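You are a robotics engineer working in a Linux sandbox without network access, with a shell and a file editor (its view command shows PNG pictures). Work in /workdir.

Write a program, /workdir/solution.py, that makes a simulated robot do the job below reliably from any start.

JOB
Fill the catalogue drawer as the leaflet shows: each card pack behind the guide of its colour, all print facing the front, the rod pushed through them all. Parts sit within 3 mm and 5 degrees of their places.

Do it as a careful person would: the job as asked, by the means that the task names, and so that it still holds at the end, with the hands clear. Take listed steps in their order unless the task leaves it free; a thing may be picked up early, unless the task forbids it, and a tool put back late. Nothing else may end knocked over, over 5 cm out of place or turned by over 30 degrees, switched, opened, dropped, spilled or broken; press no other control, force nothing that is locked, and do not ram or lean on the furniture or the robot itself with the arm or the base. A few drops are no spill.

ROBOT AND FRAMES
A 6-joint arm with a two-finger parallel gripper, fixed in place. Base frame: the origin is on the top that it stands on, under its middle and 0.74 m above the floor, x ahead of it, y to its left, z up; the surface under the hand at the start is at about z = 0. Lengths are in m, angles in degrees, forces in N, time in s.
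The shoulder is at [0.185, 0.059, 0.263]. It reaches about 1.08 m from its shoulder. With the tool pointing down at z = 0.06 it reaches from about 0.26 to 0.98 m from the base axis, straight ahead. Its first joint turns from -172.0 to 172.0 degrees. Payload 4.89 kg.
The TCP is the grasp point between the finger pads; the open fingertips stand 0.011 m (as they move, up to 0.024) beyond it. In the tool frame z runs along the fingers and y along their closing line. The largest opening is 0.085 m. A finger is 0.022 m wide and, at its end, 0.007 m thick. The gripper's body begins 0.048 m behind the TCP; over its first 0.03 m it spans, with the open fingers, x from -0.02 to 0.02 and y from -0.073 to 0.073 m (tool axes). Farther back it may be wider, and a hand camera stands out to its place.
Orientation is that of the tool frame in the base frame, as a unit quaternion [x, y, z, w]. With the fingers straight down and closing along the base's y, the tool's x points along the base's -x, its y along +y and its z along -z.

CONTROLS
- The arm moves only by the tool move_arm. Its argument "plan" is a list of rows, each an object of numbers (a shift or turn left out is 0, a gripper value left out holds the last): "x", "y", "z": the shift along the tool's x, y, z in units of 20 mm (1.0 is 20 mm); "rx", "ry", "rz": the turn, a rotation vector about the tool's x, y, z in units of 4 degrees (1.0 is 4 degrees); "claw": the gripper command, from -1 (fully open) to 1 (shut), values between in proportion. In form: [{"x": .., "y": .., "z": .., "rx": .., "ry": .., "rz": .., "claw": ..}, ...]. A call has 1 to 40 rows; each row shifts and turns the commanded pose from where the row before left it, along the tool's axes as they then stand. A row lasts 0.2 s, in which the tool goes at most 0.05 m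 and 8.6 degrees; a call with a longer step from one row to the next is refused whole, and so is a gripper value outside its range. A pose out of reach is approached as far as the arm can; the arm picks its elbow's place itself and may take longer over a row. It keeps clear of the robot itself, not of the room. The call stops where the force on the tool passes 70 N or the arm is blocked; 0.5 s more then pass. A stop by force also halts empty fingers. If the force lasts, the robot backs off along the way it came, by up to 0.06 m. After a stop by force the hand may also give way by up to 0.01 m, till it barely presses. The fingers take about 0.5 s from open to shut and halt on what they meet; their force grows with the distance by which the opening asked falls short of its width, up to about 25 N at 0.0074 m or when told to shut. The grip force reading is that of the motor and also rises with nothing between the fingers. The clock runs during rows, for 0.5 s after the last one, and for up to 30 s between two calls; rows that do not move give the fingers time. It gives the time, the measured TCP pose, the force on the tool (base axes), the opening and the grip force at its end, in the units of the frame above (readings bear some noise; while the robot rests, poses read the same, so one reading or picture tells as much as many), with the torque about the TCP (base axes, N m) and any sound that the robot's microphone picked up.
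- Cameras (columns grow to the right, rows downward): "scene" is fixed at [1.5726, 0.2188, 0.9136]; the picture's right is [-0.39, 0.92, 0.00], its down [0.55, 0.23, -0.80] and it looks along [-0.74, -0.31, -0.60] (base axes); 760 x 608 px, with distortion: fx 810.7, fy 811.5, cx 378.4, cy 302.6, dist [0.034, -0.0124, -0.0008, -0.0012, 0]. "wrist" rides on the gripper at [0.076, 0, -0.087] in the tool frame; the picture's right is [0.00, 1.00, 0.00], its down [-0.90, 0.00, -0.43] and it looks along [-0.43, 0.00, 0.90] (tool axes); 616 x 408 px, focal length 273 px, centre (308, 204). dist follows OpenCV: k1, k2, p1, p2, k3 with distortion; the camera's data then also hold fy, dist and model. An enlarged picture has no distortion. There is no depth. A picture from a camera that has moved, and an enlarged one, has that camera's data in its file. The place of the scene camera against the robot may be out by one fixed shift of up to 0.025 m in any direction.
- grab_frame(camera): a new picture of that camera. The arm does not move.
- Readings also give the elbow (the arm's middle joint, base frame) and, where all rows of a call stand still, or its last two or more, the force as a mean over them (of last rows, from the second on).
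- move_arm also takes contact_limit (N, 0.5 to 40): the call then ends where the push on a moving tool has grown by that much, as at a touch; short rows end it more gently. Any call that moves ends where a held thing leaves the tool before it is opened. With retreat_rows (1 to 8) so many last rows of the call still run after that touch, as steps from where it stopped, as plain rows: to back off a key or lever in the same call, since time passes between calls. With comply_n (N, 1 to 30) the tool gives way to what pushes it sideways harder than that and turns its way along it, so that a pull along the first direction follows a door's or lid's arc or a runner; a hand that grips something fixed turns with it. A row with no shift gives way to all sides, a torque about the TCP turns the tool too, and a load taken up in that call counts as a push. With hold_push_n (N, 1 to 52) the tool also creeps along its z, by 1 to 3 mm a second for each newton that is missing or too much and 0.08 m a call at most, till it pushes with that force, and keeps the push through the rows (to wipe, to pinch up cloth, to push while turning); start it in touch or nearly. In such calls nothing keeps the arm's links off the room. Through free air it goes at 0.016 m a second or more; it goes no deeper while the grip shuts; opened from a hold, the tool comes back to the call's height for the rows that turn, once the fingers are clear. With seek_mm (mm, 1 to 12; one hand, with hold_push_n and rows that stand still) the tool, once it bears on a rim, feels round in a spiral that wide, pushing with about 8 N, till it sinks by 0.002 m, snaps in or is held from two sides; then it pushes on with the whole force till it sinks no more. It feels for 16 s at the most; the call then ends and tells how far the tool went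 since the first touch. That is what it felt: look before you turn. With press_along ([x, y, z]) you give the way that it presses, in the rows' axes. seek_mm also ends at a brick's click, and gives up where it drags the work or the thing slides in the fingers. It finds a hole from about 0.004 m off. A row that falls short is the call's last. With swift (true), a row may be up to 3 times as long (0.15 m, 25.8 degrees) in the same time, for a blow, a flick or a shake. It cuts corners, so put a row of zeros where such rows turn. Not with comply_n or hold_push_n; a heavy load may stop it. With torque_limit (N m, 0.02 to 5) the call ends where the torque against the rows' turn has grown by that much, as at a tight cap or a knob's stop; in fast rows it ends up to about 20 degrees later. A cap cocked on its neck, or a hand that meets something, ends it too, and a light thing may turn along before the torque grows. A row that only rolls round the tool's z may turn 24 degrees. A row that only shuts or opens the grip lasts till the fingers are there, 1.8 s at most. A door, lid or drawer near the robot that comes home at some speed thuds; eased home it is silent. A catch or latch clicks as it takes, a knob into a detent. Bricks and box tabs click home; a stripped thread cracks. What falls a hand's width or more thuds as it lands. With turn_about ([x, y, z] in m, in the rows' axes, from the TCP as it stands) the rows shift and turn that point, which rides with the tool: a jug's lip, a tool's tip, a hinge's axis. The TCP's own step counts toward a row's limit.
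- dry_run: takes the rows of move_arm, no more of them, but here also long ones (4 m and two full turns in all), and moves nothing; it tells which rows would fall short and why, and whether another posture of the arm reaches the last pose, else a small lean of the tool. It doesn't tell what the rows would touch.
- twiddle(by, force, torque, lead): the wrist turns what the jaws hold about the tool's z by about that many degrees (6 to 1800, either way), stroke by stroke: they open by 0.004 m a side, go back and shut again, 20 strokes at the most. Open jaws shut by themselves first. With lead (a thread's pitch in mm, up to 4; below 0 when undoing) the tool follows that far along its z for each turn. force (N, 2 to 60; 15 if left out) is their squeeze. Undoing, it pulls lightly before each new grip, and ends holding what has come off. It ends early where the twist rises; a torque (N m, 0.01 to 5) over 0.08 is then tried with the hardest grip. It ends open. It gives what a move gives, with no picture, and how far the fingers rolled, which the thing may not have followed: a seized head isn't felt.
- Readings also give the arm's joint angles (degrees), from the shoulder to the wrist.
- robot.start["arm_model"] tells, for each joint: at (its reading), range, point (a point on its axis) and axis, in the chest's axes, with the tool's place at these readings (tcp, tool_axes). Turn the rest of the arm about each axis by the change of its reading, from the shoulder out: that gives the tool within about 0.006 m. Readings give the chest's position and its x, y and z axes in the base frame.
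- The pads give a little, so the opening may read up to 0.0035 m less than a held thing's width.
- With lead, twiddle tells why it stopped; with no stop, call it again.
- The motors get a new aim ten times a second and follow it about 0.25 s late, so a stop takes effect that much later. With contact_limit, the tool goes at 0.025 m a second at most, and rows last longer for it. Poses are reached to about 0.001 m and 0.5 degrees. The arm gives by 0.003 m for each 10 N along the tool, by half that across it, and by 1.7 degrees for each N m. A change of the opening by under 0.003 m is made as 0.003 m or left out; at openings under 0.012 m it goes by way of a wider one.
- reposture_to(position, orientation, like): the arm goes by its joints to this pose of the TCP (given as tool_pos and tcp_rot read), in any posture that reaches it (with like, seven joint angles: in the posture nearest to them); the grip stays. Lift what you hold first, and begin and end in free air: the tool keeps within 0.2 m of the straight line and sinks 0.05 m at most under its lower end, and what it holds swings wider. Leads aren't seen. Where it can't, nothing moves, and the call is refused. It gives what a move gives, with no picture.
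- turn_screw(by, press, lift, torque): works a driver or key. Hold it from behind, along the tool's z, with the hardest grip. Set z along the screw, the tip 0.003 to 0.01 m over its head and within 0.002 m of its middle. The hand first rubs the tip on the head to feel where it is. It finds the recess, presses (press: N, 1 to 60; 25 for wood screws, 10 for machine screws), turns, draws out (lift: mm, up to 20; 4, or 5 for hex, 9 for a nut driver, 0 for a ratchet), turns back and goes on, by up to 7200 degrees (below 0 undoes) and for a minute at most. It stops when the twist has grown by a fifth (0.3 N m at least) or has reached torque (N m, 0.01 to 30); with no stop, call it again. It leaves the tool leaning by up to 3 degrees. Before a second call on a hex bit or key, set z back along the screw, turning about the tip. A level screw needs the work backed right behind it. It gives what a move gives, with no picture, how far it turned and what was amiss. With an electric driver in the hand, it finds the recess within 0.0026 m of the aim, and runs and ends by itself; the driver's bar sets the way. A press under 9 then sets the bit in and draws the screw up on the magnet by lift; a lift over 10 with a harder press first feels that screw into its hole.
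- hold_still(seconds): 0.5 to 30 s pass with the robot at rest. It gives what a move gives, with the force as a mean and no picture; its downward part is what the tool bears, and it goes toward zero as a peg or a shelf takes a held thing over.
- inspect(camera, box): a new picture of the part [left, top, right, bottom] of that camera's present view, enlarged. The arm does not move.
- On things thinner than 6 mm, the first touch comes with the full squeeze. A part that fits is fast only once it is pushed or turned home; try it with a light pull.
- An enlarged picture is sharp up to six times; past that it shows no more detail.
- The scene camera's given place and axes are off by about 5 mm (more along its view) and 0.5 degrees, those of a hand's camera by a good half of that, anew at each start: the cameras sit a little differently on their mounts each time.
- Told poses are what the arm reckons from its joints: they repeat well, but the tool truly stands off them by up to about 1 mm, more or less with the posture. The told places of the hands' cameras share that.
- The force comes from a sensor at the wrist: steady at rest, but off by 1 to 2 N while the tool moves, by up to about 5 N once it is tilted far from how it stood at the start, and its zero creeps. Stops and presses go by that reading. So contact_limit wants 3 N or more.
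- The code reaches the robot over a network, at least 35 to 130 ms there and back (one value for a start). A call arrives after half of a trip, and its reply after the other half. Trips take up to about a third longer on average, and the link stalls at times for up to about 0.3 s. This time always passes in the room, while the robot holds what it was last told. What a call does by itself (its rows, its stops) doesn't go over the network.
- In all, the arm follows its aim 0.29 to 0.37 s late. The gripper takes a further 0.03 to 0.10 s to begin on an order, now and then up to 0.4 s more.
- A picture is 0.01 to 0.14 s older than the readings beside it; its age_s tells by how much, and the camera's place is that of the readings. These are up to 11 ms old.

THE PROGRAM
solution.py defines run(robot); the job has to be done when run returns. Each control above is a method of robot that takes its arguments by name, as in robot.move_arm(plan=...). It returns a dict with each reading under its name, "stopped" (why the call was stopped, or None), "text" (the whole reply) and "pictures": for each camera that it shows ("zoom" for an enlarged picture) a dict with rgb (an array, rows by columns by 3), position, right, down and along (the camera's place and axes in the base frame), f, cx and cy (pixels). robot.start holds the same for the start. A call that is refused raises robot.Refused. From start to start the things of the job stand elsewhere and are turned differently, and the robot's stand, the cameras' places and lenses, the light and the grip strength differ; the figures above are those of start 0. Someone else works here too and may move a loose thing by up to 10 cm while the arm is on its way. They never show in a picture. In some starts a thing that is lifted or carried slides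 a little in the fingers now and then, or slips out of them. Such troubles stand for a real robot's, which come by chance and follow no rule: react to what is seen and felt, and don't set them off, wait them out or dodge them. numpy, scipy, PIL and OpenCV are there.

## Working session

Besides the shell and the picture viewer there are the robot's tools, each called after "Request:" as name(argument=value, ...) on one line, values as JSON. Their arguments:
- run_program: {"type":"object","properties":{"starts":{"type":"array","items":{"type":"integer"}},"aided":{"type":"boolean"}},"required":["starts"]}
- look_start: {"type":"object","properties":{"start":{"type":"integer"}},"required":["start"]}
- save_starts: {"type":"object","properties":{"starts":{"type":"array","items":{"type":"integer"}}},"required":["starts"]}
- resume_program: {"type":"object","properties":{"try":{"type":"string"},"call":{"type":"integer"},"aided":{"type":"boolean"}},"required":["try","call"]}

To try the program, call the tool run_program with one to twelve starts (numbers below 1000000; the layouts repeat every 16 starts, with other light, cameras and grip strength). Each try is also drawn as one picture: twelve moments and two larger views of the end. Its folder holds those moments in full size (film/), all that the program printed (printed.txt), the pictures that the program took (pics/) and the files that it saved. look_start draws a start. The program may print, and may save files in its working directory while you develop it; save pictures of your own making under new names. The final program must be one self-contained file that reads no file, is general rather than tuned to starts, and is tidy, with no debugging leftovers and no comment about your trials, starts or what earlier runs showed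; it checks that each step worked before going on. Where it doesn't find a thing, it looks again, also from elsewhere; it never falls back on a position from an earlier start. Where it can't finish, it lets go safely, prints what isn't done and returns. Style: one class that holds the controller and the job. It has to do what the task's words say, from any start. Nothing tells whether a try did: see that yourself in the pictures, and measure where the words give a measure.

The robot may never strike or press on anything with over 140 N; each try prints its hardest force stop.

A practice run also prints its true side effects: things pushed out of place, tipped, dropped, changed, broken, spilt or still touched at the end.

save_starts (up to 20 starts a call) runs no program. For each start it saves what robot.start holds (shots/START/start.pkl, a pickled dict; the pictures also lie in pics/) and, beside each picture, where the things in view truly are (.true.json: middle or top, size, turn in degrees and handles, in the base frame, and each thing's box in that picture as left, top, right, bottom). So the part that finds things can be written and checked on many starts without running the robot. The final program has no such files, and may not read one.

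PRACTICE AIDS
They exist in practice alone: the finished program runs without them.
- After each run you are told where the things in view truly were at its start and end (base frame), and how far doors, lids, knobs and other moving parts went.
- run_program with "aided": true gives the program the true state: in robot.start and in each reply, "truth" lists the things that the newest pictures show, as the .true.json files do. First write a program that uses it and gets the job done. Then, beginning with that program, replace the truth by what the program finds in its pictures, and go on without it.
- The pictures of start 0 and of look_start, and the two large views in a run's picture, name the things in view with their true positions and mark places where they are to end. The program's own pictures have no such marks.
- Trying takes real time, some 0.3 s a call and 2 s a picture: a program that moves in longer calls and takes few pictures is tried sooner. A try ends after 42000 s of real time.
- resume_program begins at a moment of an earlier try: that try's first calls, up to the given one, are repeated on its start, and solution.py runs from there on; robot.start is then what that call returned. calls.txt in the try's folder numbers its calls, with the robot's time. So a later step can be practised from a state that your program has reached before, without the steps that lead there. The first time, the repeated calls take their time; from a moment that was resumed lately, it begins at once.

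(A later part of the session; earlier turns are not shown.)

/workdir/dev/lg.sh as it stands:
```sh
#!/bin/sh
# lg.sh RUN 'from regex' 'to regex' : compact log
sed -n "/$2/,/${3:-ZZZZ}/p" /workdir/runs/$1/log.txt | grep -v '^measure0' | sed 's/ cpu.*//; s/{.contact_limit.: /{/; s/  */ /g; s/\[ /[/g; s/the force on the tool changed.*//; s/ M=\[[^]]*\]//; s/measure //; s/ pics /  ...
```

Request:
run_program(starts=[44,45,46,47,49,52,53,57,58,59,60,61], aided=true)

```text
start 44: the program ran to its end; ended at 723 s after 402 calls; force stops 0; side effects: none; picture: runs/028_start44/film.png
truly, at the start (base frame, m): catalogue drawer middle [0.464, -0.369, 0.044], turned -178.0 degrees; green card pack middle [0.669, -0.331, 0.038], turned 179.0 degrees; green guide board middle [0.054, -0.414, 0.053], turned -168.0 degrees; pink card pack middle [0.873, -0.219, 0.038], turned -163.0 degrees; pink guide board middle [0.204, -0.352, 0.053], turned -168.0 degrees; yellow card pack middle [0.715, -0.415, 0.038], turned 137.0 degrees; yellow guide board middle [0.217, -0.411, 0.053], turned -168.0 degrees; blue card pack middle [0.886, -0.443, 0.038], turned -154.0 degrees; blue guide board middle [0.048, -0.385, 0.053], turned -168.0 degrees; white card pack middle [0.617, -0.167, 0.038], turned 16.0 degrees; white guide board middle [0.06, -0.443, 0.053], turned -168.0 degrees; orange card pack middle [0.819, -0.299, 0.038], turned -16.0 degrees; orange guide board middle [0.21, -0.382, 0.053], turned -168.0 degrees; brass drawer rod middle [0.272, -0.094, 0.022], turned 147.0 degrees; leaflet middle [0.523, -0.603, 0.133], turned -180.0 degrees; slotted stand middle [0.132, -0.398, 0.011], turned -168.0 degrees
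truly, at the end (base frame, m): catalogue drawer middle [0.461, -0.397, 0.044], turned -166.0 degrees; green card pack middle [0.391, -0.412, 0.044], turned -76.0 degrees; green guide board middle [0.375, -0.416, 0.054], turned -76.0 degrees; pink card pack middle [0.423, -0.405, 0.044], turned -77.0 degrees; pink guide board middle [0.407, -0.409, 0.054], turned -76.0 degrees; yellow card pack middle [0.456, -0.398, 0.044], turned -76.0 degrees; yellow guide board middle [0.439, -0.401, 0.054], turned -76.0 degrees; blue card pack middle [0.487, -0.391, 0.044], turned -77.0 degrees; blue guide board middle [0.472, -0.394, 0.054], turned -76.0 degrees; white card pack middle [0.52, -0.382, 0.044], turned -76.0 degrees; white guide board middle [0.504, -0.387, 0.054], turned -76.0 degrees; orange card pack middle [0.553, -0.375, 0.044], turned -77.0 degrees; orange guide board middle [0.536, -0.378, 0.054], turned -76.0 degrees; leaflet middle [0.523, -0.603, 0.133], turned -180.0 degrees; slotted stand middle [0.132, -0.398, 0.011], turned -168.0 degrees; rod cradle middle [0.255, -0.083, 0.013], turned 147.0 degrees
The drawer is filled.

start 45: the program ran to its end; ended at 836 s after 446 calls; force stops 0; side effects: none; picture: runs/028_start45/film.png
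truly, at the start (base frame, m): catalogue drawer middle [0.517, -0.359, 0.044], turned 175.0 degrees; green card pack middle [0.721, -0.367, 0.038], turned -172.0 degrees; green guide board middle [0.104, -0.393, 0.053], turned -175.0 degrees; pink card pack middle [0.834, -0.161, 0.038], turned -43.0 degrees; pink guide board middle [0.261, -0.349, 0.053], turned -175.0 degrees; yellow card pack middle [0.731, -0.42, 0.038], turned -177.0 degrees; yellow guide board middle [0.266, -0.409, 0.053], turned -175.0 degrees; blue card pack middle [0.884, -0.448, 0.038], turned 173.0 degrees; blue guide board middle [0.101, -0.363, 0.053], turned -175.0 degrees; white card pack middle [0.661, -0.153, 0.038], turned -173.0 degrees; white guide board middle [0.106, -0.423, 0.053], turned -175.0 degrees; orange card pack middle [0.915, -0.304, 0.038], turned -162.0 degrees; orange guide board middle [0.263, -0.379, 0.053], turned -175.0 degrees; brass drawer rod middle [0.317, -0.155, 0.022], turned -147.0 degrees; leaflet middle [0.49, -0.58, 0.133], turned 178.0 degrees; slotted stand middle [0.184, -0.386, 0.011], turned -175.0 degrees
truly, at the end (base frame, m): catalogue drawer middle [0.514, -0.341, 0.044], turned 167.0 degrees; green card pack middle [0.444, -0.326, 0.044], turned -102.0 degrees; green guide board middle [0.428, -0.322, 0.054], turned -103.0 degrees; pink card pack middle [0.477, -0.333, 0.044], turned -103.0 degrees; pink guide board middle [0.46, -0.329, 0.054], turned -103.0 degrees; yellow card pack middle [0.51, -0.339, 0.044], turned -103.0 degrees; yellow guide board middle [0.492, -0.336, 0.054], turned -103.0 degrees; blue card pack middle [0.542, -0.349, 0.044], turned -103.0 degrees; blue guide board middle [0.524, -0.344, 0.054], turned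 -103.0 degrees; white card pack middle [0.573, -0.355, 0.044], turned -103.0 degrees; white guide board middle [0.557, -0.352, 0.054], turned -103.0 degrees; orange card pack middle [0.606, -0.363, 0.044], turned -103.0 degrees; orange guide board middle [0.589, -0.359, 0.054], turned -103.0 degrees; leaflet middle [0.49, -0.58, 0.133], turned 178.0 degrees; rod cradle middle [0.3, -0.166, 0.013], turned -147.0 degrees; slotted stand middle [0.184, -0.386, 0.011], turned -175.0 degrees
Trying again: the white pack slipped out of the fingers.
Trying again: the yellow pack slipped out of the fingers.
The drawer is filled.

start 46: the program ran to its end; ended at 622 s after 373 calls; force stops 0; side effects: none; picture: runs/028_start46/film.png
truly, at the start (base frame, m): catalogue drawer middle [0.426, -0.344, 0.044], turned 172.0 degrees; green card pack middle [0.676, -0.341, 0.038], turned 175.0 degrees; green guide board middle [0.032, -0.348, 0.053], turned 171.0 degrees; pink card pack middle [0.849, -0.2, 0.038], turned 146.0 degrees; pink guide board middle [0.194, -0.343, 0.053], turned 171.0 degrees; yellow card pack middle [0.691, -0.44, 0.038], turned -176.0 degrees; yellow guide board middle [0.185, -0.403, 0.053], turned 171.0 degrees; blue card pack middle [0.877, -0.459, 0.038], turned -150.0 degrees; blue guide board middle [0.036, -0.318, 0.053], turned 171.0 degrees; white card pack middle [0.693, -0.22, 0.038], turned -173.0 degrees; white guide board middle [0.027, -0.377, 0.053], turned 171.0 degrees; orange card pack middle [0.822, -0.357, 0.038], turned -163.0 degrees; orange guide board middle [0.19, -0.373, 0.053], turned 171.0 degrees; brass drawer rod middle [0.325, -0.155, 0.022], turned -163.0 degrees; rod cradle middle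 [0.305, -0.161, 0.013], turned -163.0 degrees
truly, at the end (base frame, m): catalogue drawer middle [0.425, -0.339, 0.044], turned 170.0 degrees; green card pack middle [0.354, -0.327, 0.044], turned -100.0 degrees; green guide board middle [0.338, -0.324, 0.054], turned -100.0 degrees; pink card pack middle [0.387, -0.333, 0.044], turned -100.0 degrees; pink guide board middle [0.37, -0.331, 0.054], turned -100.0 degrees; yellow card pack middle [0.418, -0.338, 0.044], turned -100.0 degrees; yellow guide board middle [0.403, -0.336, 0.054], turned -100.0 degrees; blue card pack middle [0.451, -0.345, 0.044], turned -100.0 degrees; blue guide board middle [0.435, -0.34, 0.054], turned -100.0 degrees; white card pack middle [0.484, -0.351, 0.044], turned -100.0 degrees; white guide board middle [0.467, -0.347, 0.054], turned -100.0 degrees; orange card pack middle [0.516, -0.355, 0.044], turned -100.0 degrees; orange guide board middle [0.5, -0.353, 0.054], turned -100.0 degrees; rod cradle middle [0.305, -0.161, 0.013], turned -163.0 degrees; leaflet middle [0.58, -0.62, 0.133], turned -179.0 degrees; slotted stand middle [0.111, -0.36, 0.011], turned 171.0 degrees
The drawer is filled.

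start 47: the program ran to its end; ended at 192 s after 113 calls; force stops 4, the hardest at 188 N; side effects: none; picture: runs/028_start47/film.png
truly, at the start (base frame, m): catalogue drawer middle [0.511, -0.285, 0.044], turned -180.0 degrees; green card pack middle [0.72, -0.295, 0.038], turned -178.0 degrees; green guide board middle [0.121, -0.311, 0.053], turned -175.0 degrees; pink card pack middle [0.898, -0.218, 0.038], turned 170.0 degrees; pink guide board middle [0.278, -0.269, 0.053], turned -175.0 degrees; yellow card pack middle [0.797, -0.376, 0.038], turned -33.0 degrees; yellow guide board middle [0.283, -0.328, 0.053], turned -175.0 degrees; blue card pack middle [0.842, -0.508, 0.038], turned -50.0 degrees; blue guide board middle [0.119, -0.281, 0.053], turned -175.0 degrees; white card pack middle [0.742, -0.113, 0.038], turned 142.0 degrees; white guide board middle [0.124, -0.341, 0.053], turned -175.0 degrees; orange card pack middle [0.882, -0.293, 0.038], turned 174.0 degrees; orange guide board middle [0.281, -0.298, 0.053], turned -175.0 degrees; brass drawer rod middle [0.314, -0.083, 0.022], turned -176.0 degrees; leaflet middle [0.422, -0.568, 0.133], turned 180.0 degrees; slotted stand middle [0.201, -0.305, 0.011], turned -175.0 degrees
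truly, at the end (base frame, m): catalogue drawer middle [0.511, -0.286, 0.044], turned -180.0 degrees; green card pack middle [0.72, -0.295, 0.038], turned -178.0 degrees; green guide board middle [0.121, -0.311, 0.053], turned -175.0 degrees; pink card pack middle [0.898, -0.218, 0.038], turned 170.0 degrees; pink guide board middle [0.278, -0.268, 0.053], turned -175.0 degrees; yellow card pack middle [0.797, -0.376, 0.038], turned -33.0 degrees; yellow guide board middle [0.283, -0.328, 0.053], turned -175.0 degrees; blue card pack middle [0.842, -0.508, 0.038], turned -50.0 degrees; blue guide board middle [0.119, -0.281, 0.053], turned -175.0 degrees; white card pack middle [0.665, -0.126, 0.012], turned -171.0 degrees; white guide board middle [0.124, -0.341, 0.053], turned -175.0 degrees; orange card pack middle [0.605, -0.286, 0.044], turned -90.0 degrees; orange guide board middle [0.588, -0.286, 0.054], turned -90.0 degrees; brass drawer rod middle [0.314, -0.083, 0.022], turned -176.0 degrees; leaflet middle [0.422, -0.568, 0.133], turned 180.0 degrees
Trying again: the white pack slipped out of the fingers.
Trying again: the arm was stopped on its way.
Trying again: the arm was stopped on its way.
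Trying again: the arm was stopped on its way.
Stopping: the arm was stopped on its way.
Not in place: white pack, white guide, blue pack, blue guide, yellow pack, yellow guide, pink pack, pink guide, green pack, green guide, rod.

start 49: the program ran to its end; ended at 247 s after 127 calls; force stops 3, the hardest at 115 N; side effects: none; picture: runs/028_start49/film.png
truly, at the start (base frame, m): catalogue drawer middle [0.492, -0.298, 0.044], turned 177.0 degrees; green card pack middle [0.694, -0.292, 0.038], turned 177.0 degrees; green guide board middle [0.116, -0.338, 0.053], turned 178.0 degrees; pink card pack middle [0.916, -0.124, 0.038], turned -147.0 degrees; pink guide board middle [0.277, -0.314, 0.053], turned 178.0 degrees; yellow card pack middle [0.722, -0.377, 0.038], turned 152.0 degrees; yellow guide board middle [0.274, -0.374, 0.053], turned 178.0 degrees; blue card pack middle [0.863, -0.368, 0.038], turned -27.0 degrees; blue guide board middle [0.117, -0.308, 0.053], turned 178.0 degrees; white card pack middle [0.73, -0.165, 0.038], turned -179.0 degrees; white guide board middle [0.114, -0.368, 0.053], turned 178.0 degrees; orange card pack middle [0.857, -0.264, 0.038], turned -160.0 degrees; orange guide board middle [0.275, -0.344, 0.053], turned 178.0 degrees; brass drawer rod middle [0.335, -0.072, 0.022], turned -151.0 degrees; rod cradle middle [0.317, -0.082, 0.013], turned -151.0 degrees; slotted stand middle [0.196, -0.341, 0.011], turned 178.0 degrees
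truly, at the end (base frame, m): catalogue drawer middle [0.492, -0.298, 0.044], turned 177.0 degrees; green card pack middle [0.694, -0.292, 0.038], turned 177.0 degrees; green guide board middle [0.116, -0.338, 0.053], turned 178.0 degrees; pink card pack middle [0.916, -0.124, 0.038], turned -147.0 degrees; pink guide board middle [0.277, -0.314, 0.053], turned 178.0 degrees; yellow card pack middle [0.722, -0.377, 0.038], turned 152.0 degrees; yellow guide board middle [0.274, -0.374, 0.053], turned 178.0 degrees; blue card pack middle [0.863, -0.368, 0.038], turned -27.0 degrees; blue guide board middle [0.117, -0.308, 0.053], turned 178.0 degrees; white card pack middle [0.686, -0.14, 0.012], turned -164.0 degrees; white guide board middle [0.114, -0.368, 0.053], turned 178.0 degrees; orange card pack middle [0.586, -0.303, 0.044], turned -93.0 degrees; orange guide board middle [0.568, -0.303, 0.054], turned -93.0 degrees; brass drawer rod middle [0.335, -0.072, 0.022], turned -151.0 degrees; leaflet middle [0.567, -0.56, 0.133], turned -177.0 degrees
Trying again: the white pack slipped out of the fingers.
Trying again: the white pack isn't where it was.
Trying again: the arm was stopped on its way.
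Trying again: the arm was stopped on its way.
Stopping: the arm was stopped on its way.
Not in place: white pack, white guide, blue pack, blue guide, yellow pack, yellow guide, pink pack, pink guide, green pack, green guide, rod.

start 52: the program ran to its end; ended at 864 s after 482 calls; force stops 0; side effects: none; picture: runs/028_start52/film.png
truly, at the start (base frame, m): catalogue drawer middle [0.5, -0.284, 0.044], turned 177.0 degrees; green card pack middle [0.731, -0.289, 0.038], turned 176.0 degrees; green guide board middle [0.116, -0.293, 0.053], turned 165.0 degrees; pink card pack middle [0.84, -0.071, 0.038], turned -68.0 degrees; pink guide board middle [0.279, -0.307, 0.053], turned 165.0 degrees; yellow card pack middle [0.7, -0.364, 0.038], turned 179.0 degrees; yellow guide board middle [0.263, -0.365, 0.053], turned 165.0 degrees; blue card pack middle [0.853, -0.461, 0.038], turned 18.0 degrees; blue guide board middle [0.124, -0.264, 0.053], turned 165.0 degrees; white card pack middle [0.713, -0.196, 0.038], turned 176.0 degrees; white guide board middle [0.108, -0.322, 0.053], turned 165.0 degrees; orange card pack middle [0.904, -0.247, 0.038], turned -175.0 degrees; orange guide board middle [0.271, -0.336, 0.053], turned 165.0 degrees; brass drawer rod middle [0.334, -0.037, 0.022], turned 157.0 degrees; rod cradle middle [0.316, -0.029, 0.013], turned 157.0 degrees; leaflet middle [0.5, -0.547, 0.133], turned 179.0 degrees
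truly, at the end (base frame, m): catalogue drawer middle [0.497, -0.274, 0.044], turned 172.0 degrees; green card pack middle [0.426, -0.264, 0.044], turned -98.0 degrees; green guide board middle [0.409, -0.262, 0.054], turned -98.0 degrees; pink card pack middle [0.458, -0.269, 0.044], turned -98.0 degrees; pink guide board middle [0.442, -0.267, 0.054], turned -98.0 degrees; yellow card pack middle [0.491, -0.273, 0.044], turned -98.0 degrees; yellow guide board middle [0.475, -0.271, 0.054], turned -98.0 degrees; blue card pack middle [0.524, -0.276, 0.044], turned -98.0 degrees; blue guide board middle [0.507, -0.276, 0.054], turned -98.0 degrees; white card pack middle [0.556, -0.281, 0.044], turned -98.0 degrees; white guide board middle [0.54, -0.28, 0.054], turned -98.0 degrees; orange card pack middle [0.588, -0.286, 0.044], turned -98.0 degrees; orange guide board middle [0.573, -0.284, 0.054], turned -98.0 degrees; leaflet middle [0.5, -0.547, 0.133], turned 179.0 degrees; rod cradle middle [0.316, -0.03, 0.013], turned 157.0 degrees; slotted stand middle [0.193, -0.315, 0.011], turned 165.0 degrees
Trying again: the green pack slipped out of the fingers.
Trying again: the green guide slipped out of the fingers.
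The drawer is filled.

start 53: the program ran to its end; ended at 908 s after 482 calls; force stops 0; side effects: none; picture: runs/028_start53/film.png
truly, at the start (base frame, m): catalogue drawer middle [0.486, -0.33, 0.044], turned 175.0 degrees; green card pack middle [0.752, -0.359, 0.038], turned -179.0 degrees; green guide board middle [0.102, -0.348, 0.053], turned 178.0 degrees; pink card pack middle [0.828, -0.147, 0.038], turned -17.0 degrees; pink guide board middle [0.263, -0.324, 0.053], turned 178.0 degrees; yellow card pack middle [0.736, -0.412, 0.038], turned 174.0 degrees; yellow guide board middle [0.261, -0.384, 0.053], turned 178.0 degrees; blue card pack middle [0.888, -0.5, 0.038], turned -178.0 degrees; blue guide board middle [0.103, -0.318, 0.053], turned 178.0 degrees; white card pack middle [0.717, -0.241, 0.038], turned 36.0 degrees; white guide board middle [0.101, -0.378, 0.053], turned 178.0 degrees; orange card pack middle [0.897, -0.324, 0.038], turned 13.0 degrees; orange guide board middle [0.262, -0.354, 0.053], turned 178.0 degrees; brass drawer rod middle [0.369, -0.134, 0.022], turned 158.0 degrees; rod cradle middle [0.35, -0.126, 0.013], turned 158.0 degrees
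truly, at the end (base frame, m): catalogue drawer middle [0.483, -0.314, 0.044], turned 168.0 degrees; green card pack middle [0.414, -0.299, 0.044], turned -101.0 degrees; green guide board middle [0.397, -0.296, 0.054], turned -102.0 degrees; pink card pack middle [0.445, -0.307, 0.044], turned -102.0 degrees; pink guide board middle [0.429, -0.303, 0.054], turned -102.0 degrees; yellow card pack middle [0.479, -0.312, 0.044], turned -102.0 degrees; yellow guide board middle [0.461, -0.31, 0.054], turned -102.0 degrees; blue card pack middle [0.51, -0.32, 0.044], turned -102.0 degrees; blue guide board middle [0.493, -0.316, 0.054], turned -102.0 degrees; white card pack middle [0.543, -0.326, 0.044], turned -102.0 degrees; white guide board middle [0.526, -0.323, 0.054], turned -102.0 degrees; orange card pack middle [0.575, -0.333, 0.044], turned -102.0 degrees; orange guide board middle [0.559, -0.329, 0.054], turned -102.0 degrees; rod cradle middle [0.35, -0.127, 0.013], turned 158.0 degrees; leaflet middle [0.483, -0.601, 0.133], turned -179.0 degrees; slotted stand middle [0.182, -0.351, 0.011], turned 178.0 degrees
Trying again: the orange pack isn't where it was.
Trying again: the blue pack slipped out of the fingers.
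Trying again: the yellow pack slipped out of the fingers.
Trying again: the drawer isn't where it was.
The drawer is filled.

start 57: the program ran to its end; ended at 763 s after 432 calls; force stops 0; side effects: none; picture: runs/028_start57/film.png
truly, at the start (base frame, m): catalogue drawer middle [0.504, -0.377, 0.044], turned -171.0 degrees; green card pack middle [0.721, -0.361, 0.038], turned 172.0 degrees; green guide board middle [0.071, -0.43, 0.053], turned -179.0 degrees; pink card pack middle [0.795, -0.24, 0.038], turned 80.0 degrees; pink guide board middle [0.23, -0.397, 0.053], turned -179.0 degrees; yellow card pack middle [0.736, -0.444, 0.038], turned -176.0 degrees; yellow guide board middle [0.232, -0.457, 0.053], turned -179.0 degrees; blue card pack middle [0.886, -0.491, 0.038], turned -145.0 degrees; blue guide board middle [0.071, -0.4, 0.053], turned -179.0 degrees; white card pack middle [0.656, -0.156, 0.038], turned 66.0 degrees; white guide board middle [0.072, -0.46, 0.053], turned -179.0 degrees; orange card pack middle [0.902, -0.301, 0.038], turned -175.0 degrees; orange guide board middle [0.231, -0.427, 0.053], turned -179.0 degrees; brass drawer rod middle [0.318, -0.146, 0.022], turned -168.0 degrees; rod cradle middle [0.299, -0.15, 0.013], turned -168.0 degrees
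truly, at the end (base frame, m): catalogue drawer middle [0.497, -0.357, 0.044], turned 179.0 degrees; green card pack middle [0.425, -0.358, 0.044], turned -91.0 degrees; green guide board middle [0.409, -0.357, 0.054], turned -90.0 degrees; pink card pack middle [0.458, -0.358, 0.044], turned -91.0 degrees; pink guide board middle [0.441, -0.357, 0.054], turned -91.0 degrees; yellow card pack middle [0.491, -0.357, 0.044], turned -91.0 degrees; yellow guide board middle [0.474, -0.358, 0.054], turned -91.0 degrees; blue card pack middle [0.524, -0.358, 0.044], turned -90.0 degrees; blue guide board middle [0.507, -0.357, 0.054], turned -91.0 degrees; white card pack middle [0.558, -0.358, 0.044], turned -90.0 degrees; white guide board middle [0.541, -0.358, 0.054], turned -91.0 degrees; orange card pack middle [0.592, -0.357, 0.044], turned -90.0 degrees; orange guide board middle [0.574, -0.358, 0.054], turned -90.0 degrees; leaflet middle [0.55, -0.618, 0.133], turned 179.0 degrees; rod cradle middle [0.299, -0.15, 0.013], turned -168.0 degrees
Trying again: the orange guide slipped out of the fingers.
The drawer is filled.

start 58: the program ran to its end; ended at 744 s after 426 calls; force stops 0; side effects: none; picture: runs/028_start58/film.png
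truly, at the start (base frame, m): catalogue drawer middle [0.447, -0.366, 0.044], turned 159.0 degrees; green card pack middle [0.674, -0.348, 0.038], turned 177.0 degrees; green guide board middle [0.024, -0.471, 0.053], turned -156.0 degrees; pink card pack middle [0.834, -0.147, 0.038], turned -178.0 degrees; pink guide board middle [0.158, -0.378, 0.053], turned -156.0 degrees; yellow card pack middle [0.681, -0.433, 0.038], turned -40.0 degrees; yellow guide board middle [0.182, -0.433, 0.053], turned -156.0 degrees; blue card pack middle [0.82, -0.531, 0.038], turned -164.0 degrees; blue guide board middle [0.012, -0.443, 0.053], turned -156.0 degrees; white card pack middle [0.649, -0.185, 0.038], turned 159.0 degrees; white guide board middle [0.036, -0.498, 0.053], turned -156.0 degrees; orange card pack middle [0.819, -0.442, 0.038], turned -156.0 degrees; orange guide board middle [0.17, -0.405, 0.053], turned -156.0 degrees; brass drawer rod middle [0.3, -0.128, 0.022], turned 162.0 degrees; rod cradle middle [0.281, -0.121, 0.013], turned 162.0 degrees; slotted stand middle [0.097, -0.438, 0.011], turned -156.0 degrees
truly, at the end (base frame, m): catalogue drawer middle [0.447, -0.366, 0.044], turned 159.0 degrees; green card pack middle [0.38, -0.34, 0.044], turned -111.0 degrees; green guide board middle [0.365, -0.335, 0.054], turned -111.0 degrees; pink card pack middle [0.41, -0.352, 0.044], turned -111.0 degrees; pink guide board middle [0.395, -0.347, 0.054], turned -111.0 degrees; yellow card pack middle [0.442, -0.364, 0.044], turned -111.0 degrees; yellow guide board middle [0.426, -0.358, 0.054], turned -111.0 degrees; blue card pack middle [0.471, -0.376, 0.044], turned -111.0 degrees; blue guide board middle [0.456, -0.37, 0.054], turned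 -111.0 degrees; white card pack middle [0.503, -0.387, 0.044], turned -111.0 degrees; white guide board middle [0.487, -0.381, 0.054], turned -111.0 degrees; orange card pack middle [0.534, -0.399, 0.044], turned -111.0 degrees; orange guide board middle [0.518, -0.394, 0.054], turned -111.0 degrees; leaflet middle [0.525, -0.597, 0.133], turned 180.0 degrees; rod cradle middle [0.28, -0.121, 0.013], turned 162.0 degrees
The drawer is filled.

start 59: the program ran to its end; ended at 698 s after 383 calls; force stops 0; side effects: none; picture: runs/028_start59/film.png
truly, at the start (base frame, m): catalogue drawer middle [0.436, -0.365, 0.044], turned -179.0 degrees; green card pack middle [0.661, -0.366, 0.038], turned 175.0 degrees; green guide board middle [0.031, -0.438, 0.053], turned -177.0 degrees; pink card pack middle [0.811, -0.204, 0.038], turned -154.0 degrees; pink guide board middle [0.189, -0.399, 0.053], turned -177.0 degrees; yellow card pack middle [0.641, -0.413, 0.038], turned -180.0 degrees; yellow guide board middle [0.193, -0.459, 0.053], turned -177.0 degrees; blue card pack middle [0.831, -0.478, 0.038], turned 165.0 degrees; blue guide board middle [0.03, -0.408, 0.053], turned -177.0 degrees; white card pack middle [0.553, -0.175, 0.038], turned 82.0 degrees; white guide board middle [0.033, -0.468, 0.053], turned -177.0 degrees; orange card pack middle [0.849, -0.335, 0.038], turned 32.0 degrees; orange guide board middle [0.191, -0.429, 0.053], turned -177.0 degrees; brass drawer rod middle [0.269, -0.227, 0.022], turned 173.0 degrees; leaflet middle [0.535, -0.58, 0.133], turned -178.0 degrees; rod cradle middle [0.249, -0.224, 0.013], turned 173.0 degrees
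truly, at the end (base frame, m): catalogue drawer middle [0.433, -0.358, 0.044], turned 178.0 degrees; green card pack middle [0.363, -0.355, 0.044], turned -92.0 degrees; green guide board middle [0.345, -0.355, 0.054], turned -92.0 degrees; pink card pack middle [0.395, -0.358, 0.044], turned -92.0 degrees; pink guide board middle [0.378, -0.357, 0.054], turned -92.0 degrees; yellow card pack middle [0.428, -0.358, 0.044], turned -92.0 degrees; yellow guide board middle [0.411, -0.358, 0.054], turned -92.0 degrees; blue card pack middle [0.462, -0.36, 0.044], turned -92.0 degrees; blue guide board middle [0.444, -0.359, 0.054], turned -92.0 degrees; white card pack middle [0.494, -0.36, 0.044], turned -92.0 degrees; white guide board middle [0.477, -0.36, 0.054], turned -92.0 degrees; orange card pack middle [0.527, -0.361, 0.044], turned -92.0 degrees; orange guide board middle [0.51, -0.36, 0.054], turned -92.0 degrees; rod cradle middle [0.249, -0.224, 0.013], turned 173.0 degrees; leaflet middle [0.535, -0.58, 0.133], turned -178.0 degrees; slotted stand middle [0.111, -0.433, 0.011], turned -177.0 degrees
The drawer is filled.

start 60: the program ran to its end; ended at 743 s after 423 calls; force stops 0; side effects: none; picture: runs/028_start60/film.png
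truly, at the start (base frame, m): catalogue drawer middle [0.464, -0.369, 0.044], turned -178.0 degrees; green card pack middle [0.669, -0.331, 0.038], turned 179.0 degrees; green guide board middle [0.054, -0.414, 0.053], turned -168.0 degrees; pink card pack middle [0.873, -0.219, 0.038], turned -163.0 degrees; pink guide board middle [0.204, -0.352, 0.053], turned -168.0 degrees; yellow card pack middle [0.715, -0.415, 0.038], turned 137.0 degrees; yellow guide board middle [0.217, -0.411, 0.053], turned -168.0 degrees; blue card pack middle [0.886, -0.443, 0.038], turned -154.0 degrees; blue guide board middle [0.048, -0.385, 0.053], turned -168.0 degrees; white card pack middle [0.617, -0.167, 0.038], turned 16.0 degrees; white guide board middle [0.06, -0.443, 0.053], turned -168.0 degrees; orange card pack middle [0.819, -0.299, 0.038], turned -16.0 degrees; orange guide board middle [0.21, -0.382, 0.053], turned -168.0 degrees; brass drawer rod middle [0.272, -0.094, 0.022], turned 147.0 degrees; leaflet middle [0.523, -0.603, 0.133], turned -180.0 degrees; slotted stand middle [0.132, -0.398, 0.011], turned -168.0 degrees
truly, at the end (base frame, m): catalogue drawer middle [0.461, -0.396, 0.044], turned -167.0 degrees; green card pack middle [0.391, -0.412, 0.044], turned -77.0 degrees; green guide board middle [0.375, -0.416, 0.054], turned -77.0 degrees; pink card pack middle [0.423, -0.404, 0.044], turned -77.0 degrees; pink guide board middle [0.407, -0.408, 0.054], turned -77.0 degrees; yellow card pack middle [0.454, -0.396, 0.044], turned -77.0 degrees; yellow guide board middle [0.439, -0.401, 0.054], turned -77.0 degrees; blue card pack middle [0.488, -0.391, 0.044], turned -76.0 degrees; blue guide board middle [0.471, -0.393, 0.054], turned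 -76.0 degrees; white card pack middle [0.519, -0.382, 0.044], turned -77.0 degrees; white guide board middle [0.503, -0.385, 0.054], turned -77.0 degrees; orange card pack middle [0.553, -0.374, 0.044], turned -77.0 degrees; orange guide board middle [0.536, -0.379, 0.054], turned -77.0 degrees; brass drawer rod middle [0.451, -0.399, 0.017], turned -167.0 degrees; leaflet middle [0.523, -0.603, 0.133], turned -180.0 degrees; slotted stand middle [0.132, -0.398, 0.011], turned -168.0 degrees
The drawer is filled.

start 61: the program ran to its end; ended at 889 s after 530 calls; force stops 0; side effects: none; picture: runs/028_start61/film.png
truly, at the start (base frame, m): catalogue drawer middle [0.517, -0.359, 0.044], turned 175.0 degrees; green card pack middle [0.721, -0.367, 0.038], turned -172.0 degrees; green guide board middle [0.104, -0.393, 0.053], turned -175.0 degrees; pink card pack middle [0.834, -0.161, 0.038], turned -43.0 degrees; pink guide board middle [0.261, -0.349, 0.053], turned -175.0 degrees; yellow card pack middle [0.731, -0.42, 0.038], turned -177.0 degrees; yellow guide board middle [0.266, -0.409, 0.053], turned -175.0 degrees; blue card pack middle [0.884, -0.448, 0.038], turned 173.0 degrees; blue guide board middle [0.101, -0.363, 0.053], turned -175.0 degrees; white card pack middle [0.661, -0.153, 0.038], turned -173.0 degrees; white guide board middle [0.106, -0.423, 0.053], turned -175.0 degrees; orange card pack middle [0.915, -0.304, 0.038], turned -162.0 degrees; orange guide board middle [0.263, -0.379, 0.053], turned -175.0 degrees; brass drawer rod middle [0.317, -0.155, 0.022], turned -147.0 degrees; rod cradle middle [0.3, -0.166, 0.013], turned -147.0 degrees
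truly, at the end (base frame, m): catalogue drawer middle [0.514, -0.342, 0.044], turned 167.0 degrees; green card pack middle [0.446, -0.327, 0.044], turned -103.0 degrees; green guide board middle [0.428, -0.323, 0.054], turned -103.0 degrees; pink card pack middle [0.476, -0.334, 0.044], turned -102.0 degrees; pink guide board middle [0.46, -0.33, 0.054], turned -102.0 degrees; yellow card pack middle [0.51, -0.341, 0.044], turned -103.0 degrees; yellow guide board middle [0.492, -0.336, 0.054], turned -103.0 degrees; blue card pack middle [0.541, -0.349, 0.044], turned -103.0 degrees; blue guide board middle [0.524, -0.345, 0.054], turned -103.0 degrees; white card pack middle [0.573, -0.355, 0.044], turned -103.0 degrees; white guide board middle [0.557, -0.351, 0.054], turned -103.0 degrees; orange card pack middle [0.606, -0.361, 0.044], turned -103.0 degrees; orange guide board middle [0.589, -0.359, 0.054], turned -103.0 degrees; brass drawer rod middle [0.465, -0.331, 0.017], turned 168.0 degrees; slotted stand middle [0.184, -0.386, 0.011], turned -175.0 degrees; rod cradle middle [0.3, -0.165, 0.013], turned -147.0 degrees
Trying again: the orange guide slipped out of the fingers.
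Trying again: the rod is in the fingers' way.
Trying again: there is no room to take hold of the rod.
Trying again: there is no room to take hold of the rod.
Trying again: there is no room to take hold of the rod.
Stopping: there is no room to take hold of the rod.
Not in place: rod.
```

```bash
cd /workdir && dev/lg.sh 028_start47 'CLOSE white pack' | cut -c1-170 | head -50; grep -i 'stopped' runs/028_start47/log.txt | head -3; echo; dev/lg.sh 028_start49 'CLOSE white pack' | grep -v search | cut -c1-150 | head -50
```

```text
CLOSE white pack [-10. 0. 63.] along [0. -0. -1.] dir 1.0
 #78 t=138 move 8 {4} p=[748.8 -119.2 86.9] w=32.9 F=[0.3, 0.5, 0.3] 
 #79 t=139 move 1 p=[748.7 -119.2 86.9] w=23.9 F=[0.0, 0.2, 0.3] 
 #80 t=141 move 5 p=[749.5 -119.4 111.4] w=23.9 F=[0.6, 0.4, -2.1] 
 #81 t=143 move 7 p=[749.2 -119.3 213. ] w=23.9 F=[0.6, 0.0, -2.2] 
 #82 t=145 move 18 p=[666.4 -192. 213.7] w=0.0 F=[0.8, 0.5, 0.0] stopped in row 9: the held thing left the tool; the commanded pose is now the measure
! file_part: RuntimeError('the white pack slipped out of the fingers')
 #83 t=146 move 2 p=[665.7 -191.9 229.9] w=0.0 F=[0.6, -0.2, -0.7] 
> file_part ['white pack'] (after call 83)
> locate_pack ['white pack'] (after call 83)
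> survey [] (after call 83)
 #84 t=148 move 4 p=[665.8 -191.8 330. ] w=0.0 F=[0.7, -0.3, -0.5] 
 #85 t=149 move 1 p=[665.9 -191.8 329.8] w=85.1 F=[0.7, -0.2, -0.3] 
 #86 t=152 move 12 p=[228.8 -417.8 330.1] w=85.1 F=[1.0, 0.5, 0.1] 
 #88 t=156 move 13 p=[743.2 -422.4 329.8] w=85.1 F=[0.7, 0.1, 0.4] 
 #90 t=161 move 22 p=[721.2 -179.4 330. ] w=85.1 F=[1.0, 0.1, -0.3] 
 #92 t=164 move 11 p=[306.8 -234.5 329.3] w=85.1 F=[1.2, 0.5, 0.1] 
search leaflet score 0.55 at [413.87 -557.02 0. ] ERR [-8.2 -10. -0. ] yaw -0.3 tilt 0
search drawer score 0.92 at [502.86 -287.57 0. ] ERR [-8.1 -1.6 0. ] yaw 1.7 tilt 0
search stand score 0.90 at [206.12 -296.39 0. ] ERR [5.1 8.6 -0. ] yaw -7.3 tilt 0
search cradle score 0.97 at [288.11 -83.87 0. ] ERR [-5.9 0.1 0. ] yaw 177.1 tilt 0
search white pack score 0.82 at [550.01 -704.66 0. ] ERR [-115. -578.7 25.5] yaw -126.1 tilt 90
search blue pack score 0.99 at [839.2 -502.33 0. ] ERR [-2.8 5.7 -0.5] yaw -177.9 tilt 0
search yellow pack score 0.97 at [797.94 -376.03 0. ] ERR [0.9 -0. -0.5] yaw -177.5 tilt 0
search pink pack score 0.98 at [896.37 -216.92 0. ] ERR [-1.6 1.1 -0.5] yaw 178.8 tilt 0
search green pack score 0.99 at [719.91 -297.26 0. ] ERR [-0.1 -2.3 -0.5] yaw -179.0 tilt 0
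> locate_drawer [] (after call 94)
 #95 t=170 move 6 p=[479.7 -245.4 217.4] w=85.1 F=[0.2, 0.9, -0.6] 
 #97 t=175 move 22 p=[544.5 -336.8 217.7] w=85.1 F=[0.5, 0.4, -0.2] 
drawer [96, 98] match 0.83 moved [-8.3 -2.03 -0.09 -0.04 0.09 -1.54] ERR [0. 0.7 -0.1] yaw 0.2 tilt 0
drawer [96, 98] match 0.83 moved [8.69 -2.02 -0.09 -0.04 0.09 -1.54] ERR [0. 0.7 -0.1] yaw 0.2 tilt 0
drawer [96, 98] match 0.83 moved [25.69 -2.02 -0.08 -0.04 0.09 -1.54] ERR [0. 0.7 -0.1] yaw 0.2 tilt 0
drawer [96, 98] match 0.54 moved [7.6 -2.91 -0.22 -0.04 -0.01 -1.53] ERR [-32.8 0.6 -0.2] yaw 0.2 tilt 0
 #99 t=179 move 8 p=[512.3 -601.6 331.1] w=85.1 F=[0.9, 0.4, -0.2] 
 #101 t=181 move 7 p=[564.8 -618.9 344.4] w=85.1 F=[-0.1, 0.9, 1.2] stopped in row 5: the force on the tool passed its limit at 88 N (the readings are
! locate_pack: RuntimeError('the arm was stopped on its way')
! file_part: RuntimeError('the arm was stopped on its way')
 #102 t=182 move 2 p=[565.4 -618.3 343.1] w=85.1 F=[-0.3, 3.9, -0.8] 
> file_part ['white pack'] (after call 102)
> locate_pack ['white pack'] (after call 102)
 #103 t=183 move 3 p=[496. -589.9 331.1] w=85.1 F=[0.8, 0.4, -0.4] 
 #105 t=185 move 5 p=[529.4 -603.1 330.6] w=85.1 F=[0.7, 1.5, -0.4] stopped in row 3: the force on the tool passed its limit at 78 N (the readings are
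! locate_pack: RuntimeError('the arm was stopped on its way')
! file_part: RuntimeError('the arm was stopped on its way')
 #106 t=186 move 2 p=[529.2 -603.1 330.7] w=85.1 F=[0.6, 1.0, 0.1] 
> file_part ['white pack'] (after call 106)
> locate_pack ['white pack'] (after call 106)
 #107 t=187 move 3 p=[496.1 -589.8 330.8] w=85.1 F=[0.8, 0.2, -0.4] 
 #109 t=188 move 5 p=[532.1 -605.4 332.2] w=85.1 F=[0.0, 0.2, -0.2] stopped in row 3: the force on the tool passed its limit at 70 N (the readings are
! locate_pack: RuntimeError('the arm was stopped on its way')
  #82 t=145 move 18  p=[ 666.4 -192.   213.7] w=0.0 F=[0.8, 0.5, 0.0] M=[-0.04, 0.11, 0.0] stopped in row 9: the held thing left the tool; the commanded pose is now the measured one {'heard': 'thud'} heard: thud
  #101 t=181 move 7  p=[ 564.8 -618.9  344.4] w=85.1 F=[-0.1, 0.9, 1.2] M=[-0.07, 0.0, -0.02] stopped in row 5: the force on the tool passed its limit at 88 N (the readings are from after the stop); the commanded pose is now the measured one  
! locate_pack: RuntimeError('the arm was stopped on its way')

CLOSE white pack [0. 0. 63.] along [0. -0. -1.] dir 1.0
 #78 t=146 move 8 {4} p=[730.2 -165.2 86.5] w=32.8 F=[0.8, 0.4, 0.4] 
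 #79 t=147 move 1 p=[730.2 -165.1 86.6] w=23.9 F=[0.9, 0.9, 1.4] 
 #80 t=149 move 5 p=[729.8 -164.9 112. ] w=23.9 F=[-0.1, -0.2, -2.1] 
 #81 t=151 move 7 p=[730.2 -164.8 212.9] w=23.9 F=[0.1, 0.4, -2.1] 
 #82 t=153 move 12 p=[666.8 -214. 213. ] w=0.0 F=[0.5, 0.7, 0.3] stopped in row 5: the held thing left the tool; the commanded pose is now the measure
! file_part: RuntimeError('the white pack slipped out of the fingers')
 #83 t=154 move 2 p=[666.3 -213.6 229.9] w=0.0 F=[-0.4, -0.2, -0.3] 
> file_part ['white pack'] (after call 83)
> locate_pack ['white pack'] (after call 83)
> survey [] (after call 83)
 #84 t=156 move 4 p=[666.6 -214.1 329.9] w=0.0 F=[0.4, -0.7, -0.4] 
 #85 t=157 move 1 p=[666.6 -214.1 329.7] w=85.3 F=[0.4, -0.2, -0.4] 
 #86 t=160 move 10 p=[307.4 -342.4 328.7] w=85.3 F=[1.3, -0.3, 0.4] 
 #88 t=163 move 13 p=[811.9 -314.9 329.2] w=85.3 F=[-0.9, 0.1, 0.2] 
 #90 t=169 move 22 p=[803.1 -82.8 330. ] w=85.3 F=[0.1, -1.2, 0.3] 
 #92 t=172 move 11 p=[373. -122.3 329.4] w=85.3 F=[1.2, 0.1, 0.0] 
> locate_drawer [] (after call 94)
 #95 t=178 move 6 p=[474. -258.8 216.1] w=85.3 F=[0.0, 0.3, 0.5] 
 #97 t=184 move 22 p=[524.7 -349.9 216.4] w=85.3 F=[0.7, 0.6, 0.0] 
drawer [96, 98] match 0.83 moved [-2.88 -2.11 0.11 -0.03 0.12 -1.16] ERR [0.4 0. 0.1] yaw -0.1 tilt 0
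drawer [96, 98] match 0.83 moved [14.12 -2.11 0.11 -0.03 0.12 -1.16] ERR [0.5 0. 0.1] yaw -0.1 tilt 0
drawer [96, 98] match 0.51 moved [-1.9 -1.43 -0.03 -0.03 0. -1.16] ERR [33.5 -1.8 -0. ] yaw -0.1 tilt 0
drawer [96, 98] match 0.83 moved [-19.87 -2.1 0.11 -0.03 0.12 -1.16] ERR [0.4 0. 0.1] yaw -0.1 tilt 0
 #99 t=188 move 5 p=[476.7 -459.6 180.2] w=85.3 F=[0.3, 0.5, 0.0] 
 #101 t=190 move 7 p=[344.8 -392.6 179.6] w=85.3 F=[0.5, 0.2, 0.2] 
white pack [100, 102] match 0.23 moved [-6.9 1.7 0.02 -0.02 -0.01 -0.69] ERR [-298.1 -346.5 25.5] yaw 47.8 tilt 90
white pack [100, 102] match 0.22 moved [-27.56 29.84 -0.1 0.01 -0.04 -2.06] ERR [-263.8 -340. 25.4] yaw 46.4 tilt 90
! locate_pack: RuntimeError("the white pack isn't where it was")
! file_part: RuntimeError("the white pack isn't where it was")
 #103 t=193 move 4 p=[344.9 -392.5 228.3] w=85.3 F=[0.3, -0.4, -0.5] 
> file_part ['white pack'] (after call 103)
> locate_pack ['white pack'] (after call 103)
> survey [] (after call 103)
 #104 t=194 move 4 p=[344.9 -392.6 329.1] w=85.3 F=[0.0, 0.4, 0.4] 
 #105 t=195 move 1 p=[344.9 -392.6 328.9] w=85.3 F=[0.1, 0.1, 0.1] 
 #106 t=197 move 5 p=[312.4 -310.4 328.8] w=85.3 F=[1.1, 0.0, 0.6] 
 #108 t=200 move 12 p=[795.8 -336.3 328.3] w=85.3 F=[-0.6, 0.2, -0.1] 
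 #110 t=206 move 21 p=[819.7 -103.2 328.9] w=85.3 F=[-0.7, -0.4, 0.3] 
 #112 t=209 move 11 p=[398. -135.2 328.4] w=85.3 F=[0.5, 0.4, 0.5] 
> locate_drawer [] (after call 114)
 #115 t=215 move 6 p=[465.3 -256.8 216.8] w=85.3 F=[-0.4, 0.1, 0.4] 
 #117 t=220 move 22 p=[532.2 -348.5 216.6] w=85.3 F=[-0.1, 0.5, -0.4] 
drawer [116, 118] match 0.83 moved [-3.3 -1.12 -0.16 -0.05 0.08 -5.16] ERR [0.2 0.2 -0.2] yaw -0.2 tilt 0
drawer [116, 118] match 0.83 moved [13.7 -1.12 -0.16 -0.05 0.09 -5.16] ERR [0.2 0.2 -0.2] yaw -0.2 tilt 0
drawer [116, 118] match 0.51 moved [-2.13 1.84 -0.19 -0.03 -0. -5.22] ERR [33.1 -1.7 -0.2] yaw -0.3 tilt 0
drawer [116, 118] match 0.83 moved [-20.29 -1.13 -0.17 -0.06 0.08 -5.16] ERR [0.2 0.2 -0.2] yaw -0.2 tilt 0
 #119 t=231 move 37 p=[450.4 -542.2 241.9] w=85.3 F=[0.1, 0.8, 0.1] 
 #121 t=235 move 26 p=[435.7 -630.3 314.7] w=76.9 F=[-3.0, 5.1, 0.9] stopped in row 10: the force on the tool passed its limit at 115 N (the readings 
! locate_pack: RuntimeError('the arm was stopped on its way')
```

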